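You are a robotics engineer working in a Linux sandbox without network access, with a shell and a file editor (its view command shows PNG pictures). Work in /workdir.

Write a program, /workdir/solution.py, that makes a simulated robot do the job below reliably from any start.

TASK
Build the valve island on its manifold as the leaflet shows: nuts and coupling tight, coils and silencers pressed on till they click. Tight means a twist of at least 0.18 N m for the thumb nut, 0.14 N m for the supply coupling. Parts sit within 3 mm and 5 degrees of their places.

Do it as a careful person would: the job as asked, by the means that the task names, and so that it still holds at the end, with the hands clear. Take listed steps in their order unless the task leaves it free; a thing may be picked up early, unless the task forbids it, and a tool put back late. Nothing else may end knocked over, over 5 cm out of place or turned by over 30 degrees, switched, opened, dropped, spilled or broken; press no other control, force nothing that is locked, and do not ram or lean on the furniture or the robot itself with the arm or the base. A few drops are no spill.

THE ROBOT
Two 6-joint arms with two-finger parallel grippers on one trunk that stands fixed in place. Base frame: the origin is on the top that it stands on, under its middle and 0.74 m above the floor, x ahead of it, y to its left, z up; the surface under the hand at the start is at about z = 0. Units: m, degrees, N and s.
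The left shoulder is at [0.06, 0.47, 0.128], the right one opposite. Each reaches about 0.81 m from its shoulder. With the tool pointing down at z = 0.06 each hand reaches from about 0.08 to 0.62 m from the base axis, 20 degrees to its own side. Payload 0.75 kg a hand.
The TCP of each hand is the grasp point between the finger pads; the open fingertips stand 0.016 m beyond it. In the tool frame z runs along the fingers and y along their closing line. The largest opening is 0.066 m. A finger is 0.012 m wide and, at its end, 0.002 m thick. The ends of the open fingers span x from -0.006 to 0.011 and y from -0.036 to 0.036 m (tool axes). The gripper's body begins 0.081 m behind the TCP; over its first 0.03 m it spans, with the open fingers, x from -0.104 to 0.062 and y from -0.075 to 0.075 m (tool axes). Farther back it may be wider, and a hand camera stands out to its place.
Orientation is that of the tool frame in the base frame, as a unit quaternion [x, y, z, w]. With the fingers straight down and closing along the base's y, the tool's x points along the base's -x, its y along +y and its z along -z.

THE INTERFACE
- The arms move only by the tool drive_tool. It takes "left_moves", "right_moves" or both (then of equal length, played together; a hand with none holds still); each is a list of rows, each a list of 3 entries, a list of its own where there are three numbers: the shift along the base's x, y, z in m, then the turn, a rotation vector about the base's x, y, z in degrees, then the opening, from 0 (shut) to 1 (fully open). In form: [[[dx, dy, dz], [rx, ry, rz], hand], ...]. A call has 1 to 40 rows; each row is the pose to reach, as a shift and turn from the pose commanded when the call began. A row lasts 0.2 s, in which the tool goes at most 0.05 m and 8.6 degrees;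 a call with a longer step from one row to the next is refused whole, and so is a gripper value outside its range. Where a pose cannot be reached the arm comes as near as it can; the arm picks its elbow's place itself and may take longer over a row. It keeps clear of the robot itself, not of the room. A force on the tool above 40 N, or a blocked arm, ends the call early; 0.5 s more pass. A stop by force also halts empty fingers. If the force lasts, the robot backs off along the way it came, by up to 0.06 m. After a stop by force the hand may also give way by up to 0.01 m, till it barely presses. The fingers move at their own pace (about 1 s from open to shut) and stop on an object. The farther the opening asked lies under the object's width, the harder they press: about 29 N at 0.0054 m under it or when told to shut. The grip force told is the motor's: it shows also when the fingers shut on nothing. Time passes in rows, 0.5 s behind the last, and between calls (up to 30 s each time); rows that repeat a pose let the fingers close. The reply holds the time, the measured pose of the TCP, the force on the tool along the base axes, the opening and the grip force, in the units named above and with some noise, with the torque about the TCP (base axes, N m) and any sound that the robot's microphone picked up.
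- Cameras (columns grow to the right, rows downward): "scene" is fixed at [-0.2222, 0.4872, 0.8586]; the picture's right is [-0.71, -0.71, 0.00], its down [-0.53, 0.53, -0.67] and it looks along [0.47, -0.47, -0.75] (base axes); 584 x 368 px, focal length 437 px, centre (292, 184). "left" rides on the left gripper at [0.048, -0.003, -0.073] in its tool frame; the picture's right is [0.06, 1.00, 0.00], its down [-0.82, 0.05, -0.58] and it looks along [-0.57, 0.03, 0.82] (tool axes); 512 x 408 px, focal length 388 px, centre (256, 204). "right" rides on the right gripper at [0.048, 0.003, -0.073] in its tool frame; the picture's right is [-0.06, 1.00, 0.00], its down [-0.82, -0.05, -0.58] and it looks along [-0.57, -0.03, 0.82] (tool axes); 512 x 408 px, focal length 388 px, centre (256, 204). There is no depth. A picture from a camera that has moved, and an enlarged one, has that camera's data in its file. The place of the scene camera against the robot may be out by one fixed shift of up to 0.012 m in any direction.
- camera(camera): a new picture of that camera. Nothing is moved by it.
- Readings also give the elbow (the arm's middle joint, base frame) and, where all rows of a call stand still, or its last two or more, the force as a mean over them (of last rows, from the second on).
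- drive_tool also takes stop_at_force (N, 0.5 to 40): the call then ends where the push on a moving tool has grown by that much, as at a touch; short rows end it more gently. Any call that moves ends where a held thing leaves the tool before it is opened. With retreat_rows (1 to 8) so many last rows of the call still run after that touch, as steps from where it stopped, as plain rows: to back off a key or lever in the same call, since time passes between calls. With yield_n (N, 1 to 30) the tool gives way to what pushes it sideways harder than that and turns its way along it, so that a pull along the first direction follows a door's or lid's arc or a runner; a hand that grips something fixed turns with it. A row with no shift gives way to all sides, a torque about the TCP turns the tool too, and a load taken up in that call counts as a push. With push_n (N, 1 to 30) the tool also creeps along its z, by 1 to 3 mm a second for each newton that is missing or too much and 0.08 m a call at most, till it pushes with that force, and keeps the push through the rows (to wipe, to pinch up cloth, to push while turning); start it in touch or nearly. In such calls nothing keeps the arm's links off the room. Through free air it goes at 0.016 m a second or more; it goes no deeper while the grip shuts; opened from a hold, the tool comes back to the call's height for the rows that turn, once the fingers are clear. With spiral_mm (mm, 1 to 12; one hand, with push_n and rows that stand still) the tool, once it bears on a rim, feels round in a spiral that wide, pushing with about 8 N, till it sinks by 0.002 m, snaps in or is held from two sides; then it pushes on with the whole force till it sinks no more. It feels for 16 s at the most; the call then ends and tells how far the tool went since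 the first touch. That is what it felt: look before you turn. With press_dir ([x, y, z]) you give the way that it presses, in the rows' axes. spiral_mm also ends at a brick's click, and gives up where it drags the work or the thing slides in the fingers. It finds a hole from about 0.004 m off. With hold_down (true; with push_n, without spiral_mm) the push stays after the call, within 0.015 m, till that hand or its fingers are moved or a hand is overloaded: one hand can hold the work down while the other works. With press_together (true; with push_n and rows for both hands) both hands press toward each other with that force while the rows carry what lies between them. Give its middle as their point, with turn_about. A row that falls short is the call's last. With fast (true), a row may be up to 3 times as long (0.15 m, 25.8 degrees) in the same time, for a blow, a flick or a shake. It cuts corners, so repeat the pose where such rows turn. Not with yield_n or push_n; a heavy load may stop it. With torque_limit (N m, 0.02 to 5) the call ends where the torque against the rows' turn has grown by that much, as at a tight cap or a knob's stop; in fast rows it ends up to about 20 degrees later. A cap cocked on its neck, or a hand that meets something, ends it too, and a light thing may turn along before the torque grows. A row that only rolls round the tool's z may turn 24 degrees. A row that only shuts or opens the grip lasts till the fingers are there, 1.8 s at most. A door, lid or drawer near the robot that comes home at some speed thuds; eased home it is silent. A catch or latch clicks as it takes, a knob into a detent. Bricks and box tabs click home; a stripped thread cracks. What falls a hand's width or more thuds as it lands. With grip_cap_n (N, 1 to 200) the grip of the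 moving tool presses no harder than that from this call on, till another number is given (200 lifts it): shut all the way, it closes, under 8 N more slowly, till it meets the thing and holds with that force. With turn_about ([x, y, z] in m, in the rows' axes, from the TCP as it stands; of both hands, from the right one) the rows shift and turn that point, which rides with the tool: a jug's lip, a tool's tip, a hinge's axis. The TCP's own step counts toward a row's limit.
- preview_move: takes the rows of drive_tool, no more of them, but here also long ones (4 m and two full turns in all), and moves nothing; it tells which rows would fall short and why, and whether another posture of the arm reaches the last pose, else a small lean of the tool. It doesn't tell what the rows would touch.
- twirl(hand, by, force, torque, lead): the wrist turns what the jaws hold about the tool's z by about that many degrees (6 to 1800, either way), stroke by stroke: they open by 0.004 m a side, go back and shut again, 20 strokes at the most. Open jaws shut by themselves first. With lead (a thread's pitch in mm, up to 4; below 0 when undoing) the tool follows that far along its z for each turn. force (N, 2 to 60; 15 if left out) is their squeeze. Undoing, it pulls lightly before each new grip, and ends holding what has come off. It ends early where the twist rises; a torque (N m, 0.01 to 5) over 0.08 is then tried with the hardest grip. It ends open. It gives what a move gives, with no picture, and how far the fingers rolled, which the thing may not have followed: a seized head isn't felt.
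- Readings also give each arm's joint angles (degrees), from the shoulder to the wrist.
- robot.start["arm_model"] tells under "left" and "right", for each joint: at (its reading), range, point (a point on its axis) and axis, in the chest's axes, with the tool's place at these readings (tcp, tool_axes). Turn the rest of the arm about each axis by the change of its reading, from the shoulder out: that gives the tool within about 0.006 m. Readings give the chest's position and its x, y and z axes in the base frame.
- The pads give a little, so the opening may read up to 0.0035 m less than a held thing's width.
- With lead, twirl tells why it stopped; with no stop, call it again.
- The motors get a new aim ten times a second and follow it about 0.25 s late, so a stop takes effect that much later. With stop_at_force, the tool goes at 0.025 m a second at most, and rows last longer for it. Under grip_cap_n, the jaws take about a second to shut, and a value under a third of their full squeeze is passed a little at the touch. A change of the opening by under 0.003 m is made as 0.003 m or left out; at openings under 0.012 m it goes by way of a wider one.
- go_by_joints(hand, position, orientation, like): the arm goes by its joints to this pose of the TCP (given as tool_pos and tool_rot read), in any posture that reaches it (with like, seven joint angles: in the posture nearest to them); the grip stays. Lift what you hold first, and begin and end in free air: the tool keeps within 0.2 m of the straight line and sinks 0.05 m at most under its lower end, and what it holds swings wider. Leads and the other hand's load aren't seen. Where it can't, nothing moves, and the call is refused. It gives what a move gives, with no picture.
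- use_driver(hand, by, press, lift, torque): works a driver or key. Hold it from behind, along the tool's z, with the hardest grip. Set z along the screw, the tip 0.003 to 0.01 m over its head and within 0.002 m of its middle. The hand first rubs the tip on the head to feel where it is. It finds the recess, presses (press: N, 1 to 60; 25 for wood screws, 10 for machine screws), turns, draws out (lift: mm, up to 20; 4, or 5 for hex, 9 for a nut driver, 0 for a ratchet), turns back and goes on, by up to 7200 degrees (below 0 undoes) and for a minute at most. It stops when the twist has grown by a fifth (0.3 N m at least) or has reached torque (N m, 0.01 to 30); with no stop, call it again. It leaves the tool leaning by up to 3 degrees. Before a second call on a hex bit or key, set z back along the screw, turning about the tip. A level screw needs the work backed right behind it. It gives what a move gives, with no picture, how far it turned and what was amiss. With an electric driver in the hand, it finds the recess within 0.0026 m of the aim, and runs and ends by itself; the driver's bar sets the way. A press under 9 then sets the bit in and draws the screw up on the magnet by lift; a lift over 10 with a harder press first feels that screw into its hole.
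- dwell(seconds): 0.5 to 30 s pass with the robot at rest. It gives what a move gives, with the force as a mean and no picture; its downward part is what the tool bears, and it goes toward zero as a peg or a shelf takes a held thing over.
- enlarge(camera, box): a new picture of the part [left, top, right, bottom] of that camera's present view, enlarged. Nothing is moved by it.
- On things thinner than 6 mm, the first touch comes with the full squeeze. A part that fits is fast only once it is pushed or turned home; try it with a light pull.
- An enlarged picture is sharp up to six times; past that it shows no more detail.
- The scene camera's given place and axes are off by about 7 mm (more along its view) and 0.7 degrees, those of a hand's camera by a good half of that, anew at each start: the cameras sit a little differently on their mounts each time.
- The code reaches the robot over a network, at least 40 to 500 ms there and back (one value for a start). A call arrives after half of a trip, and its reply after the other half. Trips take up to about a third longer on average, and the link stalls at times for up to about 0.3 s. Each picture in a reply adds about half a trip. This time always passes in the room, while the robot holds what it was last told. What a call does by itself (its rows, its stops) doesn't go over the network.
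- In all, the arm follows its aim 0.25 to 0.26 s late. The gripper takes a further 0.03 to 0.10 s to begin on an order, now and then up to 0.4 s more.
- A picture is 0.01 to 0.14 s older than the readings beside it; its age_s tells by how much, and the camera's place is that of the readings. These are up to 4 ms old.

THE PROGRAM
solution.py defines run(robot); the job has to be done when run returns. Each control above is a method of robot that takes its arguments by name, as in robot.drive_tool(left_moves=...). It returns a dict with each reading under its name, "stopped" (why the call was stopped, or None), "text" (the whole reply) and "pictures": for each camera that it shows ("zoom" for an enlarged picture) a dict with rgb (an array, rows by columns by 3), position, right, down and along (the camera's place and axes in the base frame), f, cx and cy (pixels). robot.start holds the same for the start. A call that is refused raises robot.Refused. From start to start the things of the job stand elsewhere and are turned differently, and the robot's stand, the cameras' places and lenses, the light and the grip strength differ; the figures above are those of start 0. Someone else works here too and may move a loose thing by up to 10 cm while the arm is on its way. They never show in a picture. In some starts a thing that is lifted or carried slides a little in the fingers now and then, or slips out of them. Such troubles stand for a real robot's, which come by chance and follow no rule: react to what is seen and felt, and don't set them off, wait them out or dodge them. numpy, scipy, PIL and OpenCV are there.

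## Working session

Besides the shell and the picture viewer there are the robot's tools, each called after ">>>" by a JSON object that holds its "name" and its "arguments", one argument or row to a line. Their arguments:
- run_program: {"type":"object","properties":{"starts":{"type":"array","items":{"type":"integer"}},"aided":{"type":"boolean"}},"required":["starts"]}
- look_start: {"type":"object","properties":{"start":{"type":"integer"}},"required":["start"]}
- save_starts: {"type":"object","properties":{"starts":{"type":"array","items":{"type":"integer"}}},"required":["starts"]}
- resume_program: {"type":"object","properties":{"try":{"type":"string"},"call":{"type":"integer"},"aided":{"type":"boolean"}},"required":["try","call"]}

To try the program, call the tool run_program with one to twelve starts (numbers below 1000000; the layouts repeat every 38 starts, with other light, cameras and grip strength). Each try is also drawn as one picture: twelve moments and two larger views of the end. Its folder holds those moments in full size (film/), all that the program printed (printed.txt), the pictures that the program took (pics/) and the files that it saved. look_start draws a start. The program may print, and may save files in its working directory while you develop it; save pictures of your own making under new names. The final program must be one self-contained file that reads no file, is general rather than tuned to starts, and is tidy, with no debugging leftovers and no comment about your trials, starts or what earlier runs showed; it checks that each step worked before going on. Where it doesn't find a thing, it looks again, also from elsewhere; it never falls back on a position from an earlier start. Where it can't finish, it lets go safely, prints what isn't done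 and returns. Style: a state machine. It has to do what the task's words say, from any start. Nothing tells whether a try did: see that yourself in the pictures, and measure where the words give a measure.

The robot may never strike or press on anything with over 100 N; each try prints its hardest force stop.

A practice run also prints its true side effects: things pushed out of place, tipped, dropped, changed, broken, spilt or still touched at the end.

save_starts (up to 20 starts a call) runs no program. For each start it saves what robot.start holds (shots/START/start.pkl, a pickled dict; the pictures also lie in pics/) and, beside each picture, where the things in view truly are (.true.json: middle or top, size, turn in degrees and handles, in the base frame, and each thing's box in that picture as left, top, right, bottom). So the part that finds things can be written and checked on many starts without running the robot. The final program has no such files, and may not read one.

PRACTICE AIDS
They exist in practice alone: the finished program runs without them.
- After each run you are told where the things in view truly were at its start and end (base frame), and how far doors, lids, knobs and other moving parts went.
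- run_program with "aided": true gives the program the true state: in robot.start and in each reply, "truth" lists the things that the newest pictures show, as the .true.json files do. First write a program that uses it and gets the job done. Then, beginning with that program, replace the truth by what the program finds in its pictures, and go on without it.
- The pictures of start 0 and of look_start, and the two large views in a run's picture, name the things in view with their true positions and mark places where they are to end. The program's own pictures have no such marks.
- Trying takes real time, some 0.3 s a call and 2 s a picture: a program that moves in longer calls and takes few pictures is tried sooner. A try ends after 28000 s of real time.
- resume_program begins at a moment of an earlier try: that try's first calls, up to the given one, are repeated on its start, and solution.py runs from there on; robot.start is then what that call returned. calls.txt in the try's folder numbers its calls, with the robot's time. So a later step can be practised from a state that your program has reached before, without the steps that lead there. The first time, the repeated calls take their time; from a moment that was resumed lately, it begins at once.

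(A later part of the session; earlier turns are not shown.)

```bash
cd /workdir; cat src/d_chain.py src/e_arm.py
```

```text
# ---------------------------------------------------------------------------------------------
# The arm's chain: waist, shoulder, elbow, forearm roll, wrist pitch, wrist roll.
# ---------------------------------------------------------------------------------------------

JOINTS = [0, 1, 3, 4, 5, 6]


def about(axis, angle):
    """Rotation matrices about a coordinate axis (0, 1, 2) for an array of angles."""
    c, s = np.cos(np.multiply(angle, RAD)), np.sin(np.multiply(angle, RAD))
    R = np.zeros(np.shape(angle) + (3, 3))
    i, j = (axis + 1) % 3, (axis + 2) % 3
    R[..., axis, axis] = 1
    R[..., i, i], R[..., i, j], R[..., j, i], R[..., j, j] = c, -s, s, c
    return R


class Chain:
    """Forward and inverse kinematics for arrays of joint angles, measured from the arm model."""

    def __init__(self, model, chest):
        at = np.array(model["at"])[JOINTS]
        point = (np.array(model["point"])[JOINTS] + chest) * 1000
        self.range = np.array(model["range"])[JOINTS]
        self.range[4, 0] = 10    # the wrist stays bent down, clear of its straight posture
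        self.hand = np.sign(model["axis"][0][2])
        self.shoulder = point[1]
        self.upper = norm(point[2] - point[1])
        self.fore = norm(point[4] - point[2])
        self.tool = norm((np.array(model["tcp"]) + chest) * 1000 - point[4])
        out, _, up = (point[2] - point[1]) @ about(2, self.hand * at[0])
        self.crank = np.degrees(np.arctan2(out, up)) - at[1]

    def links(self, q):
        """The elbow's and the wrist's places, the forearm's axes and the tool's pose."""
        q = np.asarray(q, float)
        waist = about(2, self.hand * q[..., 0])
        elbow = self.shoulder + self.upper * (waist @ about(1, q[..., 1] + self.crank))[..., 2]
        fore = waist @ about(1, q[..., 1] + q[..., 2]) @ about(2, self.hand * q[..., 3])
        wrist = elbow + self.fore * fore[..., 2]
        T = np.zeros(q.shape[:-1] + (4, 4))
        T[..., :3, :3] = fore @ about(1, q[..., 4]) @ about(2, self.hand * q[..., 5])
        T[..., :3, 3] = wrist + self.tool * T[..., :3, 2]
        T[..., 3, 3] = 1
        return elbow, wrist, fore, T

    def forward(self, q):
        return self.links(q)[3]

    def inverse(self, T):
        """Joint angles with the elbow up and the wrist bent down; out of reach the elbow is NaN."""
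        v = T[..., :3, 3] - self.tool * T[..., :3, 2] - self.shoulder
        waist = np.degrees(np.arctan2(v[..., 1], v[..., 0]))
        reach = np.linalg.norm(v, axis=-1)
        cosine = (reach ** 2 - self.upper ** 2 - self.fore ** 2) / (2 * self.upper * self.fore)
        bend = np.arccos(np.clip(cosine, -1, 1))
        lean = np.arccos(v[..., 2] / reach) - np.arctan2(self.fore * np.sin(bend), self.upper + self.fore * np.cos(bend))
        shoulder = np.degrees(lean) - self.crank
        elbow = np.degrees(bend) + self.crank
        R = np.swapaxes(about(2, waist) @ about(1, shoulder + elbow), -1, -2) @ T[..., :3, :3]
        roll = np.degrees(np.arctan2(R[..., 1, 2], R[..., 0, 2]))
        pitch = np.degrees(np.arccos(np.clip(R[..., 2, 2], -1, 1)))
        twist = np.degrees(np.arctan2(R[..., 2, 1], -R[..., 2, 0]))
        elbow = np.where(cosine > 1, np.nan, elbow)
        return np.stack([self.hand * waist, shoulder, elbow, self.hand * roll, pitch, self.hand * twist], -1)

    def spare_reach(self, T):
        return self.upper + self.fore - np.linalg.norm(T[..., :3, 3] - self.tool * T[..., :3, 2] - self.shoulder, axis=-1)

    def jacobian(self, q):
        """The tool's shift and turn (base axes) for a degree of each joint."""
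        T = self.forward(np.vstack([q, q + 0.01 * np.eye(6)]))
        turns = Rotation.from_matrix(T[1:, :3, :3] @ T[0, :3, :3].T).as_rotvec(degrees=True)
        return np.c_[T[1:, :3, 3] - T[0, :3, 3], turns].T / 0.01


# ---------------------------------------------------------------------------------------------
# Moving an arm. Its joints stick within a band round their command, so each move leads them by
# that slack and then takes the lead back, which leaves them at rest where they are wanted.
# ---------------------------------------------------------------------------------------------

DOWN = spin(Y, 180)
OPEN = 66.0
STIFFNESS = np.array([43, 265, 227, 10, 37, 10]) * RAD    # N m for a degree of each joint


class Trouble(Exception):
    """A step did not go as it should."""


class Dropped(Trouble):
    """The part is no longer in the hand."""


def pose_in(reply, name):
    return pose(np.multiply(reply[name + "_tool_pos"], 1000),
                Rotation.from_quat(reply[name + "_tool_rot"]).as_matrix())


def row_for(T, base, opening):
    return [((T[:3, 3] - base[:3, 3]) / 1000).tolist(), turn_of(T @ inv(base)).tolist(), opening / OPEN]


def camera_in(picture):
    axes = np.c_[picture["right"], picture["down"], picture["along"]]
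    return pose(np.multiply(picture["position"], 1000), Rotation.from_matrix(axes).as_matrix())


class Arm:
    """One arm with its hand and camera. Joint angles q are as read; poses are the true ones."""

    def __init__(self, robot, name):
        self.robot, self.name = robot, name
        start = robot.start
        model = start["arm_model"][name]
        self.chain = Chain(model, np.array(start["chest position"]))
        self.q = np.array(model["at"])[JOINTS]
        self.given_mount = inv(self.chain.forward(self.q)) @ camera_in(start["pictures"][name])
        self.mount = self.given_mount
        self.offset = np.zeros(6)
        self.drift = np.eye(4)    # what the last close look added to the calibration
        self.lag = np.zeros(6)
        self.opening = OPEN
        self.clicked = False
        self.read(start)

    def read(self, reply):
        q = np.array(reply[self.name + "_joint angles"])[JOINTS]
        T, near = pose_in(reply, self.name), self.chain.forward(q)
        weights = 1 / np.array([0.1, 0.1, 0.1, 0.06, 0.06, 0.06])
        gap = np.r_[T[:3, 3] - near[:3, 3], turn_of(T @ inv(near))]
        A = np.vstack([self.chain.jacobian(q) * weights[:, None], np.eye(6) / 0.04])
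        self.q = q + np.linalg.lstsq(A, np.r_[gap * weights, np.zeros(6)], rcond=None)[0]
        self.width = 1000 * reply[self.name + "_gripper_width"]
        self.twist = -np.array(reply[self.name + "_torque"]) @ T[:3, 2]    # against a clockwise roll
        self.clicked |= any(sound in str(reply.get("heard")) for sound in ("snap", "click"))
        self.reply = reply

    def tool_at(self, q):
        return self.drift @ self.chain.forward(q + self.offset)

    @property
    def tool(self):
        return self.tool_at(self.q)

    @property
    def rolled(self):
        """The wrist's roll, clockwise as seen from behind the hand."""
        return self.chain.hand * self.q[5]

    def joints_for(self, T):
        q = self.chain.inverse(inv(self.drift) @ T) - self.offset
        q[..., 5] = wrap(q[..., 5])
        return q

    def stretch(self, q):
        return np.linalg.norm((self.chain.links(q)[1] - self.chain.shoulder)[..., :2], axis=-1) - 450

    def slack(self, q):
        return np.array([0.17, 1.12, 0.47, 0.19, 0.26, 0.2]) + np.multiply.outer(self.stretch(q), [0, 0.0019, 0, 0, 0, 0])

    def sag(self, q):
        return np.array([0, -1.25, -0.3, 0, 0, 0]) + np.multiply.outer(self.stretch(q), [0, -0.003, 0, 0, 0, 0])

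    def path(self, q0, q1, step=40.0, turn=8.0):
        """Joint angles from q0 to q1 along which the tool swings evenly round the waist."""
        def between(s):
            q = q0 + np.multiply.outer(s, q1 - q0)
            T = self.tool_at(q)
            ends = self.tool_at(np.array([q0, q1]))[:, :3, 3] - self.chain.shoulder
            radius, bearing, height = (np.interp(s, [0, 1], v) for v in (
                np.hypot(ends[:, 0], ends[:, 1]), np.unwrap(np.arctan2(ends[:, 1], ends[:, 0])), ends[:, 2]))
            T[:, :3, 3] = self.chain.shoulder + np.c_[radius * np.cos(bearing), radius * np.sin(bearing), height]
            even = self.joints_for(T)
            even[:, 5] = q[:, 5] + wrap(even[:, 5] - q[:, 5])
            return np.where(np.isnan(even).any(1, keepdims=True), q, even)

        T = self.tool_at(between(np.linspace(0, 1, 9)))
        length = np.linalg.norm(np.diff(T[:, :3, 3], axis=0), axis=1).sum()
        swing = sum(norm(turn_of(b @ inv(a))) for a, b in zip(T, T[1:]))
        count = int(max(1, np.ceil(length / step), np.ceil(swing / turn)))
        steps = np.ones(count) if count < 3 else np.r_[0.35, 0.7, np.ones(count - 2), 0.7, 0.35]
        return between(np.r_[0, np.cumsum(steps)] / steps.sum())

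    def play(self, aims, **options):
        """Commands the joints through these angles; tells why that was stopped, if it was."""
        aims = np.vstack([self.q + self.lag, aims])
        poses = list(self.chain.forward(aims + self.sag(aims)))
        track = poses[:1]
        for a, b in zip(poses, poses[1:]):
            gap, turn = b[:3, 3] - a[:3, 3], turn_of(b @ inv(a))
            count = int(max(norm(gap) / 49.5, norm(turn) / 8.5)) + 1
            track += [pose(a[:3, 3] + gap * s, pose(turn=turn * s)[:3, :3] @ a[:3, :3])
                      for s in np.arange(1, count + 1) / count]
        for first in range(0, len(track) - 1, 40):
            rows = [row_for(T, track[first], self.opening) for T in track[first + 1:first + 41]]
            self.read(self.robot.drive_tool(**{self.name + "_moves": rows}, **options))
            if self.reply["stopped"]:
                self.lag = np.zeros(6)
                if "left the tool" in self.reply["stopped"]:
                    raise Dropped(f"the part slipped out of the {self.name} hand")
                return self.reply["stopped"]
        self.lag = aims[-1] - self.q
        return None

    def follow(self, path, hold=1, free=True, **options):
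        """Follows a path of joint angles that begins where the arm is, and comes to rest."""
        moves = np.diff(path, axis=0)
        ways = np.zeros_like(moves)
        for i, move in enumerate(moves):
            ways[i] = np.where(np.abs(move) > 0.015, np.sign(move), ways[i - 1])
        led = path + np.vstack([ways[:1], ways]) * self.slack(path)
        stop = self.play(np.vstack([led] + [led[-1]] * hold + [path[-1]]), **options)
        if free and not stop:
            self.lag = np.zeros(6)
        return stop

    def go(self, T, step=40.0, **options):
        return self.follow(self.path(self.q, self.joints_for(T), step), **options)

    def can_reach(self, T):
        """Whether the robot lets the tool go straight to a pose near by; it keeps clear of itself."""
        base, aim = self.chain.forward(np.array([self.q + self.lag + self.sag(self.q), self.joints_for(T)]))
        reply = self.robot.preview_move(**{self.name + "_moves": [row_for(aim, base, self.opening)]})
        return "robot's body" not in reply["text"]

    def step(self, change, **options):
        """Moves single joints a little; the others stay stuck where they are."""
        return self.follow(np.array([self.q, self.q + change]), **options)

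    def nudge(self, point, goal, facing):
        """Brings a point of the tool over a goal, and turns the tool about the upright by `facing`,
        by the wrist's joints alone."""
        J = self.chain.jacobian(self.q + self.offset)[:, 3:]
        here = apply(self.tool, point)
        rows = np.vstack([(J[:3] + np.cross(J[3:].T * RAD, here - self.tool[:3, 3]).T)[:2], J[5]])
        change = np.linalg.solve(rows.T @ rows + 0.02 * np.eye(3), rows.T @ np.r_[(goal - here)[:2], facing])
        return self.step(np.r_[0, 0, 0, np.where(np.abs(change) > 0.1, 0.8 * change, 0)])

    def dip(self, depth, **options):
        """Lowers the tool a little by the shoulder alone."""
        return self.step(np.eye(6)[1] * -depth / self.chain.jacobian(self.q + self.offset)[2, 1], **options)

    def lead_for(self, force):
        """How far the joints' aims must lead them for the tool to press straight down with a force."""
        torques = -force * self.chain.jacobian(self.q + self.offset)[2] / RAD / 1000
        return torques / STIFFNESS + self.slack(self.q) * np.clip(torques / 0.5, -1, 1)

    def push(self, force, posture=None, rows=4):
        """Presses straight down, from where the tool is or from a posture near it; below 0 it pulls."""
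        aim = (self.q if posture is None else posture) + self.lead_for(force)
        return self.play(np.linspace(self.q + self.lag, aim, rows + 1)[np.r_[1:rows + 1, rows]])

    def roll(self, angle, pace=8.2, **options):
        """Rolls the wrist about the tool's z, leaving the other joints' aims as they are."""
        shares = np.linspace(0, 1, int(abs(angle) / pace) + 2)[1:]
        return self.play(self.q + self.lag + np.outer(shares, np.eye(6)[5] * self.chain.hand * angle), **options)

    def grip(self, opening, **options):
        self.opening = float(np.clip(opening, 0, OPEN))
        return self.play([self.q + self.lag], **options)

    def view_of(self, picture):
        """The picture as a view; its camera's pose is also the finest reading of the joints."""
        self.q = self.chain.inverse(camera_in(picture) @ inv(self.given_mount))
        view = View(picture, self.tool @ self.mount)
        view.arm, view.q, view.width = self, self.q, self.width
        return view

    def look(self):
        return self.view_of(self.robot.camera(camera=self.name)["pictures"][self.name])

    def enlarge(self, view, points, border=1.25):
        """An enlarged picture of these points, from where the view was taken."""
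        pixels = np.clip(view.project(points)[0], 0, view.size)
        low, high = pixels.min(0), pixels.max(0)
        size = view.size * np.clip(border * ((high - low) / view.size).max(), 1 / 6, 1)
        corner = np.clip((low + high - size) / 2, 0, view.size - size)
        box = [int(round(v)) for v in (*corner, *(corner + size))]
        return self.view_of(self.robot.enlarge(camera=self.name, box=box)["pictures"]["zoom"])
```

```bash
cd /workdir; cat src/f_things.py src/f_zkinds.py src/g_calib.py
```

```text
# ---------------------------------------------------------------------------------------------
# The things. The manifold's x runs from its supply end along the stations, its y to the rear.
# A part's frame lies in its underside and is parallel to the manifold's when it is fitted.
# ---------------------------------------------------------------------------------------------

DECK = 44.0
STATIONS = [(-57, 0), (-19, 0), (19, 0), (57, 0)]
STUDS = [(-98, -18), (98, -18)]
EXHAUSTS = [(-98, 25), (98, 25)]
SUPPLY = (-140, 4)
PLATE = (-185, 145, -51.8, 55.8)
BLOCK = (-162.1, 122.1, -36.1, 40.1)
STEP, HEAD, STEM_Y, STEM_TOP, STUD_TOP, BAR_HEIGHT = 22.0, 34.0, 11.0, 60.0, 42.0, 10.0


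def manifold_shape():
    s = Shape()
    s.prism(rounded(*PLATE, 6), 0, 12.4, "black", crease=0.1, rim=0.6, foot=0.3)
    s.loft([(rounded(*BLOCK), 12.4), (rounded(*BLOCK), DECK - 1.2), (rounded(*np.add(BLOCK, [1.2, -1.2] * 2)), DECK)],
           "metal", rim=0.5, crease=0.15, foot=0.3)

    def pin(x, y, radius, tip, height, chamfer, bore):
        at = shift(x, y, DECK)
        s.lathe([(radius, 0), (radius, height - chamfer), (tip, height)], "brass", at=at, crease=0, foot=0)
        s.patch(circle(bore, 16), height, "bore", at=at)

    for x, _ in STATIONS:
        pin(x, -14, 4.35, 2.64, 8, 2.4, 2.14)
        pin(x, 14, 2.83, 1.09, 8, 2.4, 0.7)
        s.lathe([(6.2, 0), (6.2, 3.3)], "blue", at=shift(x + 6, BLOCK[2], DECK - 17.5) @ spin(X, 90), crease=0, foot=0)
    for x, y in EXHAUSTS:
        pin(x, y, 4.88, 3.12, 10, 2.5, 2.4)
    pin(*SUPPLY, 5.86, 4.64, 9.3, 1.5, 3.26)
    for x, y in STUDS:
        at = shift(x, y, DECK)
        s.prism(circle(6.2, 6), 0, 20, "metal", at=at, rim=0.5, foot=0.5, crease=0.2)
        s.lathe([(3.7, 20), (3.7, STUD_TOP - 2), (2.9, STUD_TOP)], "metal", at=at, rim=0.4, crease=0, foot=0)
    for x in (-175, 135):
        for y in (-42, 46):
            s.lathe([(4.3, 0), (4.3, 3.5), (3.5, 4.6)], "white", at=shift(x, y, 12.4), crease=0, rim=0.5)
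    return s.done()


def valve_shape(look):
    s = Shape()
    s.prism(rounded(-12, 12, -27, 27, 1.5), 0, STEP, look, foot=0.5)
    s.prism(rounded(-12, 12, -7, 27, 1.5), STEP, HEAD, "black", foot=0)
    s.band(rounded(-12.05, 12.05, -7.05, 27.05, 1.5), STEP, "white", weight=0.7)
    s.lathe([(4.5, HEAD), (4.5, STEM_TOP - 3.2), (2.7, STEM_TOP)], "metal", at=shift(y=STEM_Y), foot=0, crease=0.5, rim=0.6)
    return s.done()


def blank_shape():
    s = Shape()
    s.prism(rounded(-12, 12, -27, 27, 1.5), 0, STEP, "black", foot=0.5, crease=0.15)
    s.prism(rounded(-12, 12, 4, 27, 1.5), STEP, 30, "black", foot=0, crease=0.15)
    return s.done()


def bar_shape():
    s = Shape(2)
    s.prism(rounded(-110, 110, -8, 8, 4.5), 0, BAR_HEIGHT, "blue", foot=0.4, crease=0.15)
    for x, _ in STUDS:
        s.patch(circle(4.65, 16), BAR_HEIGHT, "black", at=shift(x), weight=2)
    return s.done()


def nut_shape():
    s = Shape()
    s.lathe([(6.5, 0), (6.5, 4)], "brass", foot=0.6)
    s.lathe([(13, 4), (13, 15)], "brass", sides=30, foot=0.6)
    for height, at in ((15, np.eye(4)), (0, spin(X, 180))):
        s.patch(circle(4.45, 24), height, "bore", at=at, weight=3)
    return s.done()


def coil_shape():
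    s = Shape()
    s.prism(rounded(-12, 12, -14, 14.5, 3.3), 0, 28, "black", foot=0.5)
    s.prism(rounded(-10, 10, 15, 27, 1.5), 1.2, 19.2, "amber", foot=0.7, crease=0.1)
    s.patch(circle(2.4, 16), 19.4, "red", at=shift(y=21))
    for height, at in ((28, np.eye(4)), (0, spin(X, 180))):
        s.patch(circle(5.2, 24), height, "black", at=at)
    return s.done()


def silencer_shape():
    s = Shape()
    s.lathe([(9.45, 0), (9.45, 10.8)], "black", crease=0.1)
    s.lathe([(9.55, 10.8), (8, 37), (6, 39)], "amber", crease=0.1, foot=0)
    s.band(circle(9.6, 24), 10.8, "bore")
    return s.done()


def coupling_shape():
    s = Shape()
    s.loft([(circle(r, 6), z) for r, z in ((12.95, 0), (13.86, 1), (13.86, 14.8), (12.95, 15.8))], "metal", crease=0.5)
    s.lathe([(7.8, 15.8), (7.8, 19.1), (5.8, 20.2)], "metal", foot=0, crease=0.2)
    s.lathe([(5.8, 20.2), (5.8, 26), (4.5, 27), (4.5, 29), (5.8, 30), (5.8, 31), (4.5, 37)], "metal", foot=0, crease=0.2)
    s.patch(circle(3, 12), 37, "black")
    s.patch(circle(5.9, 6), 0, "black", at=spin(X, 180))
    return s.done()


@lru_cache(maxsize=None)
def fingers(opening):
    """The fingers in the tool's frame."""
    s = Shape(1.5)
    for side in (1, -1):
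        def ring(x0, x1, inner, outer):
            return rounded(x0, x1, *sorted((side * (opening / 2 + inner), side * (opening / 2 + outer))))
        s.loft([(ring(-20.2, 18.2, 4.94, 23.17), -34.8), (ring(-1.8, 8.2, -0.27, 1.03), 15.2)], "black", crease=0, foot=0)
        s.loft([(ring(-26, 31, 5, 29), -62), (ring(-20.2, 18.2, 4.94, 23.17), -34.8)], "black", rim=0, crease=0)
    return s.done()


def wrist_shape():
    """The gripper's rail, its two cameras and the wrist, in the tool's frame."""
    s = Shape(4)
    s.prism(rounded(-26, 26, -62, 62), -81, -62, "black")
    s.prism(rounded(-26, 26, -77, 77), -112, -81, "black")
    s.prism(rounded(26, 64, -14, 14), -100, -74, "black")
    s.prism(rounded(-110, -26, -30, 30), -150, -98, "black")
    return s.lathe([(42, -240), (42, -112)], "black", sides=8).done()


def leaflet_shape():
    """The leaflet on its stand; the frame lies in the middle of its front foot."""
    s = Shape(4).loft([(rounded(-210, 210, 0, 8), 0), (rounded(-210, 210, 132, 145), 265)], "white", crease=0)
    return s.prism(rounded(-210, 210, 0, 193), 0, 3, "white", crease=0).done()


MANIFOLD = manifold_shape()
DECK_BLOCK = Shape(8).prism(rounded(*BLOCK), 12.4, DECK + 10, "metal").done()
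WRIST = wrist_shape()
LEAFLET = leaflet_shape()
TAPE = Shape(8).prism(rounded(-6, 6, -1200, 1200), 0, 0.1, "brass", crease=0).done()
MAST = (Shape(4).lathe([(60, 0), (60, 42), (46, 44), (46, 100)], "metal", sides=12)
        .loft([(circle(30, 8), 100), (circle(30, 8) - (120, 0), 700)], "metal").done())
ARM_STAND = (Shape(4).prism(circle(112, 16), 0, 24, "black").prism(rounded(-230, 0, -45, 45), 0, 40, "black")
             .lathe([(70, 24), (70, 80), (52, 90), (52, 170)], "black", sides=12).done())
# The robot does not let a hand come nearer to an arm's stand than this.
KEEP_CLEAR = Shape(8).lathe([(108, 0), (108, 70), (60, 76), (60, 170)], "black", sides=16).done()


# ---------------------------------------------------------------------------------------------
# The kinds of parts: how each can lie and how it can be gripped.
# ---------------------------------------------------------------------------------------------

TIP = 15.2
TILTS = [0, 180] + [side * tilt for tilt in (15, 30, 42, 48, 54, 60, 75, 90, 105, 120, 132, 138, 150, 165) for side in (1, -1)]


def grips(centre, closing, width, depth, cost=0.0, tilts=TILTS, pad=3.0):
    """Grips (tool's pose, width, cost) round a centre, with the fingertips `depth` beyond it."""
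    down = -Z if abs(closing[2]) < 0.5 else Y
    return [(pose(centre, np.c_[np.cross(y, down), y, down]) @ spin(Y, tilt) @ shift(-pad, 0, depth - TIP), width, cost)
            for y in (closing, -closing) for tilt in tilts]


def round_grips(height, width, depth, step, first=0, **options):
    return [grip for angle in range(first, 180, step)
            for grip in grips((0, 0, height), spin(Z, angle)[:3, 0], width, depth, **options)]


def resting(shape, turn):
    """The shape, turned so, on the table with its middle over the origin."""
    T = turn @ pose(-shape.middle)
    return shift(z=-apply(T, shape.corners)[:, 2].min()) @ T


class Kind:
    """A kind of part. It looks the same again after a turn by `period` degrees, is made fast by
    `fixing`, and goes onto its seat with the tool leaning by `lean` at most. It is laid out in one
    of the `usual` turns, and may also lie in the `fallen` ones."""

    def __init__(self, name, shape, ways_to_grip, fixing, usual, fallen, period=360, lean=0, tight=0.0, thread=0.0):
        self.name, self.shape, self.fixing, self.period, self.lean = name, shape, fixing, period, lean
        self.tight, self.thread = tight, thread
        self.round = period < 90
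        self.rests = [resting(shape, turn) for turn in usual + fallen]
        self.usual = self.rests[:len(usual)]
        self.grips, self.widths, self.grip_costs = (np.array(column) for column in zip(*ways_to_grip))


BODY_GRIPS = grips((0, 0, 13), Y, 54, 6, cost=0.3) + grips((0, -15, 11), Z, 22, 4, cost=2) + grips((0, -15, 13), X, 24, 5, cost=2)
VALVE_GRIPS = grips((0, 4, 25), X, 24, 7) + grips((0, 19, 25), X, 24, 7, cost=2) + BODY_GRIPS
BLANK_GRIPS = grips((0, 2, 17), X, 24, 5) + grips((0, 17, 20), X, 24, 5, cost=2) + BODY_GRIPS
# The bar is held with its shorter end away from the camera, where the camera sees that end's hole.
BAR_GRIPS = [grip for x in (-19, 19) for grip in grips((x, 0, 6), Y, 16, 3.5, tilts=[0, 180, 12, -12]) if inv(grip[0])[0, 3] > 0]
COIL_GRIPS = (grips((0, 0, 20), X, 24, 6) + grips((0, 0, 14), X, 24, 5, cost=1) + grips((0, 0, 14), Z, 28, 4, cost=1)
              + grips((0, 6.5, 12), Y, 41, 4, cost=2))
SILENCER_GRIPS = (round_grips(26, 17.4, 6, 30, tilts=TILTS[:4]) + round_grips(20, 18, 4.5, 30, tilts=TILTS[4:])
                  + grips((0, 0, 19.5), Z, 39, 3, cost=4))
# What is screwed on is held on the wrist's axis.
NUT_GRIPS = (round_grips(10, 26, 5.5, 30, tilts=[0], pad=0) + round_grips(8.5, 26, 2, 30, tilts=TILTS[1:])
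             + grips((0, 0, 7.5), Z, 15, 3, cost=2))
COUPLING_GRIPS = (round_grips(11, 26, 5, 60, tilts=[0], pad=0) + round_grips(9, 26, 5, 60, 30, tilts=TILTS[2:])
                  + grips((0, 0, 18.5), Z, 37, 4, cost=4))

UPRIGHT, INVERTED = np.eye(4), spin(X, 180)
SIDEWAYS = [spin(axis, angle) for axis in (Y, X) for angle in (90, -90)]
SILVER = Kind("silver valve", valve_shape("white"), VALVE_GRIPS, "set", [UPRIGHT], SIDEWAYS + [spin(X, 133)], lean=30)
RED = Kind("red valve", valve_shape("red"), VALVE_GRIPS, "set", [UPRIGHT], SIDEWAYS + [spin(X, 133)], lean=30)
BLANK = Kind("blanking block", blank_shape(), BLANK_GRIPS, "set", [UPRIGHT], SIDEWAYS + [spin(X, 165.5)], lean=30)
BAR = Kind("clamp bar", bar_shape(), BAR_GRIPS, "set", [UPRIGHT], [], period=180, lean=15)
NUT = Kind("thumb nut", nut_shape(), NUT_GRIPS, "screw", [UPRIGHT], [INVERTED, spin(Y, 90)], period=12, tight=0.18, thread=7.4)
COIL = Kind("coil", coil_shape(), COIL_GRIPS, "snap", [UPRIGHT], SIDEWAYS + [INVERTED], lean=15)
SILENCER = Kind("silencer", silencer_shape(), SILENCER_GRIPS, "snap", [spin(Y, 93.4), UPRIGHT], [], period=15)
COUPLING = Kind("supply coupling", coupling_shape(), COUPLING_GRIPS, "screw", [spin(Y, 90), UPRIGHT], [spin(Y, 107)], period=60, tight=0.14, thread=7)
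COUPLING.rests[0][2, 3], COUPLING.rests[2][2, 3] = 12.0, 16.4    # it lies a little lower than its corners tell
SMALL_KINDS = [SILVER, RED, BLANK, NUT, COIL, SILENCER, COUPLING]


# ---------------------------------------------------------------------------------------------
# Calibration: the joints' offsets, the cameras' mounts and the manifold's place, from sightings
# of the fingers and of the manifold, which stands level on the table.
# ---------------------------------------------------------------------------------------------

OFFSET_SPREAD = np.array([1.5, 1.0, 1.0, 3.5, 2.5, 2.5])
MOUNT_SPREAD = np.array([4, 4, 4, 0.4, 0.4, 0.4])


def whitener(information, floor):
    """Scales a twist's error to unit spread, given that no fit is better than `floor`."""
    covariance = np.linalg.inv(information + 1e-6 * np.eye(6)) + np.diag(np.square(floor))
    return np.linalg.cholesky(np.linalg.inv(covariance)).T


def place_on_table(x, y, angle):
    return shift(x, y) @ spin(Z, angle)


class Calibration:
    def __init__(self, arms):
        self.arms = arms
        self.manifold = None
        self.finger_sightings = {}
        self.sightings = []

    def sight_fingers(self, arm, views):
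        """The fingers are what stays dark in all views; their outline tells the camera's mount."""
        lightest = np.max([cv2.GaussianBlur(view.rgb * view.gain, (0, 0), 0.8) for view in views], axis=0)
        picture = dict(rgb=np.minimum(lightest, 130), f=views[0].f, cx=views[0].centre[0] + 0.5, cy=views[0].centre[1] + 0.5)
        view = View(picture, DOWN @ arm.given_mount)
        shape, prior = fingers(round(arm.width)), belief([5, 5, 5, 0.4, 0.4, 0.4])
        starts = [search(shape, shift(z=z) @ DOWN, view, [], 12, 0.6)[0] for z in (-8, -4, 0, 4, 8)]
        best = max((fit(shape, DOWN, [view], prior, (), (3, 2, 1, 0.5), T) for T in starts), key=lambda f: f.amount)
        arm.mount = inv(best.T) @ view.camera
        self.finger_sightings[arm] = (inv(arm.mount), whitener(best.information + prior, [0.5, 0.2, 0.5, 0.3, 0.3, 0.3]))
        return best.quality

    def sight_manifold(self, view, found):
        self.sightings.append((view.arm, view.q, inv(view.camera) @ found.T,
                               whitener(found.information, [0.6, 0.6, 0.6, 0.3, 0.2, 0.15])))

    def errors(self, values):
        manifold = inv(place_on_table(*values[:3]))
        errors = []
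        for arm, own in zip(self.arms, values[3:].reshape(-1, 12)):
            mount = arm.given_mount @ from_twist(own[6:])
            seen, scale = self.finger_sightings[arm]
            errors += [own[:6] / OFFSET_SPREAD, own[6:] / MOUNT_SPREAD, scale @ twist_of(mount @ seen)]
            errors += [scale @ twist_of(manifold @ arm.chain.forward(q + own[:6]) @ mount @ seen)
                       for by, q, seen, scale in self.sightings if by is arm]
        return np.concatenate(errors)

    def solve(self):
        values = np.concatenate([[*self.manifold[:2, 3], heading(self.manifold)]] +
                                [np.r_[arm.offset, twist_of(inv(arm.given_mount) @ arm.mount)] for arm in self.arms])
        values = least_squares(self.errors, values, loss="soft_l1", f_scale=2.0, x_scale="jac", max_nfev=25).x
        self.manifold = place_on_table(*values[:3])
        for arm, own in zip(self.arms, values[3:].reshape(-1, 12)):
            arm.offset, arm.mount, arm.drift = own[:6], arm.given_mount @ from_twist(own[6:]), np.eye(4)


def refresh(views):
    """Gives earlier views the cameras' poses as they are known now."""
    for view in views:
        view.camera = view.arm.tool_at(view.q) @ view.arm.mount


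def as_seen(view, T, place, turn):
    """The information on a known thing's pose, when the camera is out by about so much."""
    A = adjoint(inv(view.camera) @ T)
    return A.T @ belief([place] * 3 + [turn] * 3) @ A


def seek_manifold(view, guesses, blockers, span):
    """The best fit of the manifold within `span` of any of the guesses."""
    tries = [search(MANIFOLD, T, view, blockers, span, max(span / 18, 0.5)) + (T,) for T in guesses]
    fits = []
    for start, _, T in sorted(tries, key=lambda item: -item[1])[:3]:
        start = search(MANIFOLD, start, view, blockers, span / 5, max(span / 40, 0.3))[0]
        reaches = [r for r in (8, 5, 3, 2, 1.2, 0.7) if r <= max(span / 4, 2)]
        fits.append(fit(MANIFOLD, T, [view], as_seen(view, T, 2 + span / 4, 0.5 + span / 16), blockers, reaches, start))
    return max(fits, key=lambda f: f.amount)
```

```bash
cd /workdir; cat src/h_map.py src/i_parts.py
```

```text
# ---------------------------------------------------------------------------------------------
# The table from above: where the manifold and the leaflet stand, and where else something lies.
# ---------------------------------------------------------------------------------------------

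TABLE = (-40, 680, -660, 660)


def cover(view, shape, T, grow=0):
    """The pixels of a view that a shape covers."""
    mask = np.zeros(view.rgb.shape[:2], np.uint8)
    for hull in shape.hulls:
        c = apply(inv(view.camera) @ T, hull[4])
        front, back = c[c[:, 2] > 10], c[c[:, 2] <= 10]
        if len(front):
            cuts = [a + (back - a) * ((a[2] - 10) / (a[2] - back[:, 2:])) for a in front]
            c = np.vstack([front] + cuts)
            outline = cv2.convexHull((view.centre + view.f * c[:, :2] / c[:, 2:]).astype(np.float32))
            cv2.fillConvexPoly(mask, np.round(outline).astype(np.int32), 1)
    return cv2.dilate(mask, cv2.getStructuringElement(cv2.MORPH_ELLIPSE, (2 * grow + 1,) * 2)) > 0


def own_fingers(view, margin=1.5):
    return fingers(round(view.width)), view.camera @ inv(view.arm.mount), margin


def covered(view, things, grow):
    return np.any([cover(view, shape, T, grow) for shape, T, *_ in things + [own_fingers(view)]], axis=0)


def robot_stands(arms):
    return [(MAST, np.eye(4))] + [(ARM_STAND, shift(*arm.chain.shoulder[:2])) for arm in arms]


def grid(cell):
    xs, ys = np.arange(TABLE[0], TABLE[1], cell), np.arange(TABLE[2], TABLE[3], cell)
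    return np.stack(np.meshgrid(xs, ys, indexing="ij"), -1).astype(float)


def from_above(view, z, cell, hidden, image=None):
    """The view's colours (or another image of it) on the level z, NaN where it shows none."""
    image = view.blurred(cell / 3) if image is None else image
    cells = grid(cell)
    pixels, depth = view.project(np.dstack([cells, np.full(cells.shape[:2], z)]))
    seen = view.inside(pixels) & (depth > 30)
    column, row = np.moveaxis(np.clip(np.round(pixels), 0, view.size - 1).astype(int), -1, 0)
    return np.where((seen & ~hidden[row, column])[..., None], image[row, column], np.nan)


def middling(maps):
    return np.ma.median(np.ma.masked_invalid(maps), axis=0).filled(np.nan)


def best_places(layers, angles, cell):
    """Poses on the table, best first, at which the kernels fit their maps: (map, kernel) pairs,
    each kernel a function of x and y in the thing's frame."""
    cells, found = grid(cell), []
    span = np.arange(-260, 260 + cell, cell)
    around = np.stack(np.meshgrid(span, span, 0, indexing="ij"), -1)[:, :, 0]
    for angle in angles:
        x, y, _ = np.moveaxis(apply(spin(Z, -angle), around), -1, 0)
        score = sum(cv2.filter2D(np.nan_to_num(image).astype(np.float32), -1, kernel(x, y).astype(np.float32),
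                                 borderType=cv2.BORDER_CONSTANT) for image, kernel in layers)
        at = np.unravel_index(np.argmax(score), score.shape)
        found.append((score[at], place_on_table(*cells[at], angle)))
    return [T for _, T in sorted(found, key=lambda item: -item[0])]


def within(x, y, box, grow=0):
    return (x > box[0] - grow) & (x < box[1] + grow) & (y > box[2] - grow) & (y < box[3] + grow)


def evenly(mask):
    return mask / mask.sum()


def guess_manifold(views, stands):
    """A light block within a black rim, within the grey table."""
    low, high = (np.array([from_above(view, z, 4, covered(view, stands, 4)).mean(2) for view in views]) for z in (10, DECK))
    dark = np.clip((70 - np.fmin.reduce(low)) / 25, -1, 1)
    light = np.clip((np.fmax.reduce(high) - 120) / 40, -1, 1)
    layers = [(dark, lambda x, y: evenly(within(x, y, PLATE) & ~within(x, y, BLOCK))
               - 0.7 * evenly(within(x, y, PLATE, 24) & ~within(x, y, PLATE, 8))),
              (light, lambda x, y: 0.5 * evenly(within(x, y, BLOCK)))]
    return best_places(layers, np.arange(0, 180, 2.5), 4)[0]


def guess_leaflet(views, things):
    """Paper, lighter and warmer than the table, that begins at a straight foot."""
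    maps = [from_above(view, 0, 4, covered(view, things, 4)) for view in views]
    colour = middling(maps)
    colour = colour / np.nanmedian(colour, axis=(0, 1))
    paper = np.clip(2 * (colour[..., 0] - 1.15) + 6 * (colour[..., 0] - colour[..., 2] - 0.08), -1, 1)
    face = (-210, 210, 0, 40)
    layers = [(paper, lambda x, y: evenly(within(x, y, face)) - 0.7 * evenly(within(x, y, (-210, 210, -30, 0)))
               - 0.3 * evenly(within(x, y, (-240, 240, -30, 30)) & (np.abs(x) > 210)))]
    return best_places(layers, np.arange(-150, -30, 1.5), 4)[0]


def guess_tape(views, things):
    """A yellow line along the table."""
    colour = middling([from_above(view, 0, 4, covered(view, things, 4)) for view in views])
    yellow = ramp((colour[..., 0] - colour[..., 2]) / colour.sum(2), 0.1, 0.3)
    line = (-6, 6, -250, 250)
    return best_places([(yellow, lambda x, y: evenly(within(x, y, line)))], np.arange(-15, 15.5, 1), 4)[0]


# ---------------------------------------------------------------------------------------------
# Recognising the loose parts by their colours and their edges.
# ---------------------------------------------------------------------------------------------

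class Colours:
    """How each pixel of a view differs from the bare table, and how well it suits each look.
    Nothing tells where it is `hidden`, only colours tell before `black` things, and yellow tells
    nothing on the `tape`."""

    def __init__(self, view, hidden, black, tape):
        rgb = view.blurred(0.7) + 4
        small = cv2.resize(rgb, None, fx=0.25, fy=0.25, interpolation=cv2.INTER_AREA)
        free = cv2.resize((hidden | black).astype(np.float32), small.shape[1::-1], interpolation=cv2.INTER_AREA) == 0
        free &= (np.ptp(small, axis=2) < 0.3 * small.mean(2)) & (small.mean(2) > 45)
        table = usual = np.median(small[free], axis=0) if free.any() else np.full(3, 120.0)
        sigma = 0.25 * 30 * view.f / view.camera[2, 3]
        for tolerance in (0.5, 0.25, 0.18):
            weight = (free & (np.abs(np.log(small / table)).max(2) < tolerance)).astype(np.float32)
            table = ((cv2.GaussianBlur(small * weight[..., None], (0, 0), sigma) + 0.01 * usual)
                     / (cv2.GaussianBlur(weight, (0, 0), sigma) + 0.01)[..., None])
        r, g, b = np.moveaxis(rgb / cv2.resize(table, rgb.shape[1::-1]), -1, 0)
        level, warmth = (r + g + b) / 3, (r - b) / (r + b + 0.3)
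        hue = (g - b) / np.maximum(r - b, 0.05)
        warm, cool = ramp(warmth, 0.08, 0.22), ramp(warmth, -0.12, -0.25)
        grey = 1 - warm - cool
        dark, light = grey * ramp(level, 0.72, 0.45), grey * ramp(level, 1.12, 1.4)
        plain = grey - dark - light
        suits = {
            "black": dark - 0.25 * plain - 0.5 * light - warm - cool,
            "white": light + 0.05 * plain - 0.1 * dark - warm - cool,
            "metal": 0.6 * light + 0.3 * dark - 0.05 * plain - warm - cool,
            "brass": warm * (2 * ramp(hue, 0.4, 0.65) - 0.7) - 0.7 * plain - 0.3 * dark - cool,
            "amber": warm * (2 * ramp(hue, 0.15, 0.35) * ramp(hue, 0.9, 0.72) - 0.7) - 0.7 * plain - 0.3 * (dark + light) - cool,
            "red": warm * (2.3 * ramp(hue, 0.35, 0.15) - 0.8) - 0.7 * plain - 0.3 * (dark + light) - cool,
            "blue": 1.3 * cool - 0.6 * plain - warm,
            "bore": dark,
        }
        telling = (~hidden * (1 - tape * warm * ramp(hue, 0.6, 0.68)))[..., None]
        self.suits = np.dstack([suits[look] * (~black | (look in ("brass", "amber", "red", "blue"))) for look in LOOKS]) * telling
        self.odd = np.dstack([np.where(black, 1 - grey, 1 - plain), cool]) * telling
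        self.view, self.hidden = view, hidden

    def share_seen(self, place, radius=24):
        """How much of the table round a place the view shows."""
        pixels, depth = self.view.project(np.c_[place + np.vstack([circle(radius, 12), circle(radius / 3, 6)]), np.full(18, 10)])
        column, row = np.clip(pixels, 0, self.view.size - 1).astype(int).T
        return (self.view.inside(pixels) & (depth > 30) & ~self.hidden[row, column]).mean()

    def score(self, shape, T, shifts):
        """For each shift of its image (pixels): the area (mm2) on which the shape's colours show."""
        eye = apply(inv(T), self.view.camera[:3, 3])
        facing = np.einsum("ij,ij->i", unit(eye - shape.spots[:, :3]), shape.spots[:, 3:6])
        spots, facing = shape.spots[facing > 0.15], facing[facing > 0.15]
        shown = ~shape.hides(eye, spots[:, :3] + 0.05 * spots[:, 3:6], -0.02)
        spots, facing = spots[shown], facing[shown]
        pixels = self.view.project(apply(T, spots[:, :3]))[0][:, None] + shifts
        column, row = np.moveaxis(np.clip(np.round(pixels), 0, self.view.size - 1).astype(int), -1, 0)
        suits = self.suits[row, column, spots[:, 7:].astype(int)] * self.view.inside(pixels)
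        return (facing * spots[:, 6]) @ suits


def odd_places(colours):
    """Places on the table where something is to be seen, the clearest first."""
    odd = middling([from_above(c.view, 10, 3, c.hidden, c.odd)[..., 0] for c in colours])
    odd = cv2.GaussianBlur(np.nan_to_num(odd).astype(np.float32), (0, 0), 2.6)
    odd -= median_filter(odd, size=(1, 61))
    peaks = (odd == maximum_filter(odd, size=13)) & (odd > 0.12) & within(*np.moveaxis(grid(3), -1, 0), TABLE, -25)
    return grid(3)[peaks][np.argsort(-odd[peaks])]


def guess_bar(colours):
    blue = middling([from_above(c.view, BAR_HEIGHT, 4, c.hidden, c.odd) @ [0.3, 1] for c in colours])
    box = (-110, 110, -8, 8)
    kernel = lambda x, y: evenly(within(x, y, box)) - evenly(within(x, y, box, 24) & ~within(x, y, box, 6))
    return best_places([(blue, kernel)], np.arange(0, 180, 2.5), 4)[0]


def evidence(shape, T, colours, blockers, moves=np.zeros((1, 3))):
    """How much in a view speaks for the shape at T, for each of these moves along the table."""
    view = colours.view
    c = Contour(shape, T, view, blockers, most=120)
    if len(c.index) < 10:
        return np.zeros(len(moves))
    scale, middle = np.median(c.scale), apply(T, shape.middle)
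    shifts = view.project(middle + moves)[0] - view.project(middle)[0]
    response = c.response(c.pixels[:, None] + shifts, max(1.0, round(3.6 * scale) / 2) if len(moves) > 1 else 1.0)
    edges = (c.weight * np.where(c.look[:, 3] > 0, 1, 0.6)) @ (response - 0.3) * 5 / scale
    return edges + colours.score(shape, T, shifts) / 25


def slid_along(shape, T, colours, blockers, span):
    """The shape, slid along the table to where the views speak for it most: that much, and its pose."""
    steps = np.arange(-span, span + 1, 3)
    moves = np.stack(np.meshgrid(steps, steps, 0), -1).reshape(-1, 3)
    scores = [evidence(shape, T, c, blockers(c.view), moves).reshape(len(steps), -1) for c in colours]
    total = np.mean([maximum_filter(score, 3) + 0.2 * score for score in scores], axis=0)
    return total.max(), pose(moves[np.argmax(total)]) @ T


def on_table(T, spread=10.0, lift=1.0):
    """The information on the pose of a part that rests on the table."""
    A = np.kron(np.eye(2), T[:3, :3])
    return A.T @ belief([spread, spread, lift, 0.7, 0.7, 15]) @ A


def nearest_rest(kind, T):
    return max(kind.rests, key=lambda rest: rest[2, :3] @ T[2, :3])


def settled(kind, T):
    """The pose, laid flat on the table in the nearest way that the part can lie."""
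    rest = nearest_rest(kind, T)
    turn = T[:3, :3] @ rest[:3, :3].T
    angle = np.degrees(np.arctan2(turn[1, 0] - turn[0, 1], turn[0, 0] + turn[1, 1]))
    return place_on_table(*apply(T, kind.shape.middle)[:2], angle) @ rest


class Part:
    """A loose part, with the evidence that it is of this kind and lies so, and the share of its
    edges that showed. Of a vague part little more than its place is known."""

    def __init__(self, kind, T, evidence=100.0, quality=1.0):
        self.kind, self.T, self.evidence, self.quality = kind, T, evidence, quality
        self.confirmed = self.vague = False
        self.barred = set()    # (arm, grip) with which it could not be taken

    @property
    def place(self):
        return apply(self.T, self.kind.shape.middle)[:2]

    @property
    def fallen(self):
        return all(rest[2, :3] @ self.T[2, :3] < 0.99 for rest in self.kind.usual)

    @property
    def perched(self):
        return apply(self.T, self.kind.shape.corners)[:, 2].min() > 8

    def lies_like(self, other):
        axes = [2] if self.kind.round else [2, 1] if self.kind.period == 360 else []
        return self.kind is other.kind and all(angle_between(self.T[:3, k], other.T[:3, k]) < 25 for k in axes)


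def weigh(kind, T, colours, blockers):
    """Fits a part near this pose to each view by itself, as their cameras are a little out."""
    fits, scores = [], []
    for c in colours:
        start = slid_along(kind.shape, T, [c], blockers, 3)[1]
        fits.append(fit(kind.shape, T, [c.view], on_table(T, 4), blockers(c.view), (4, 2.5, 1.2, 0.7), start))
        scores.append(evidence(kind.shape, fits[-1].T, c, blockers(c.view))[0])
    return Part(kind, settled(kind, fits[np.argmax(scores)].T), np.mean(scores), np.mean([f.quality for f in fits]))


def recognise(place, colours, blockers, kinds, fallen=()):
    """The parts that may lie near this place, the likeliest first. The kinds in `fallen` may lie in any way."""
    found = []
    for kind in kinds:
        rests = kind.rests if kind in fallen else kind.usual
        for rest in rests:
            angles = range(0, kind.period if abs(rest[2, 2]) > 0.99 else 360, 4 if kind is BAR else 20)
            tries = [slid_along(kind.shape, shift(*place) @ spin(Z, angle) @ rest, colours, blockers, 18) for angle in angles]
            tries.sort(key=lambda item: -item[0])
            found += [weigh(kind, T, colours, blockers) for _, T in tries[:3 if len(rests) == 1 else 2]]
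    return sorted(found, key=lambda part: -part.evidence)
```

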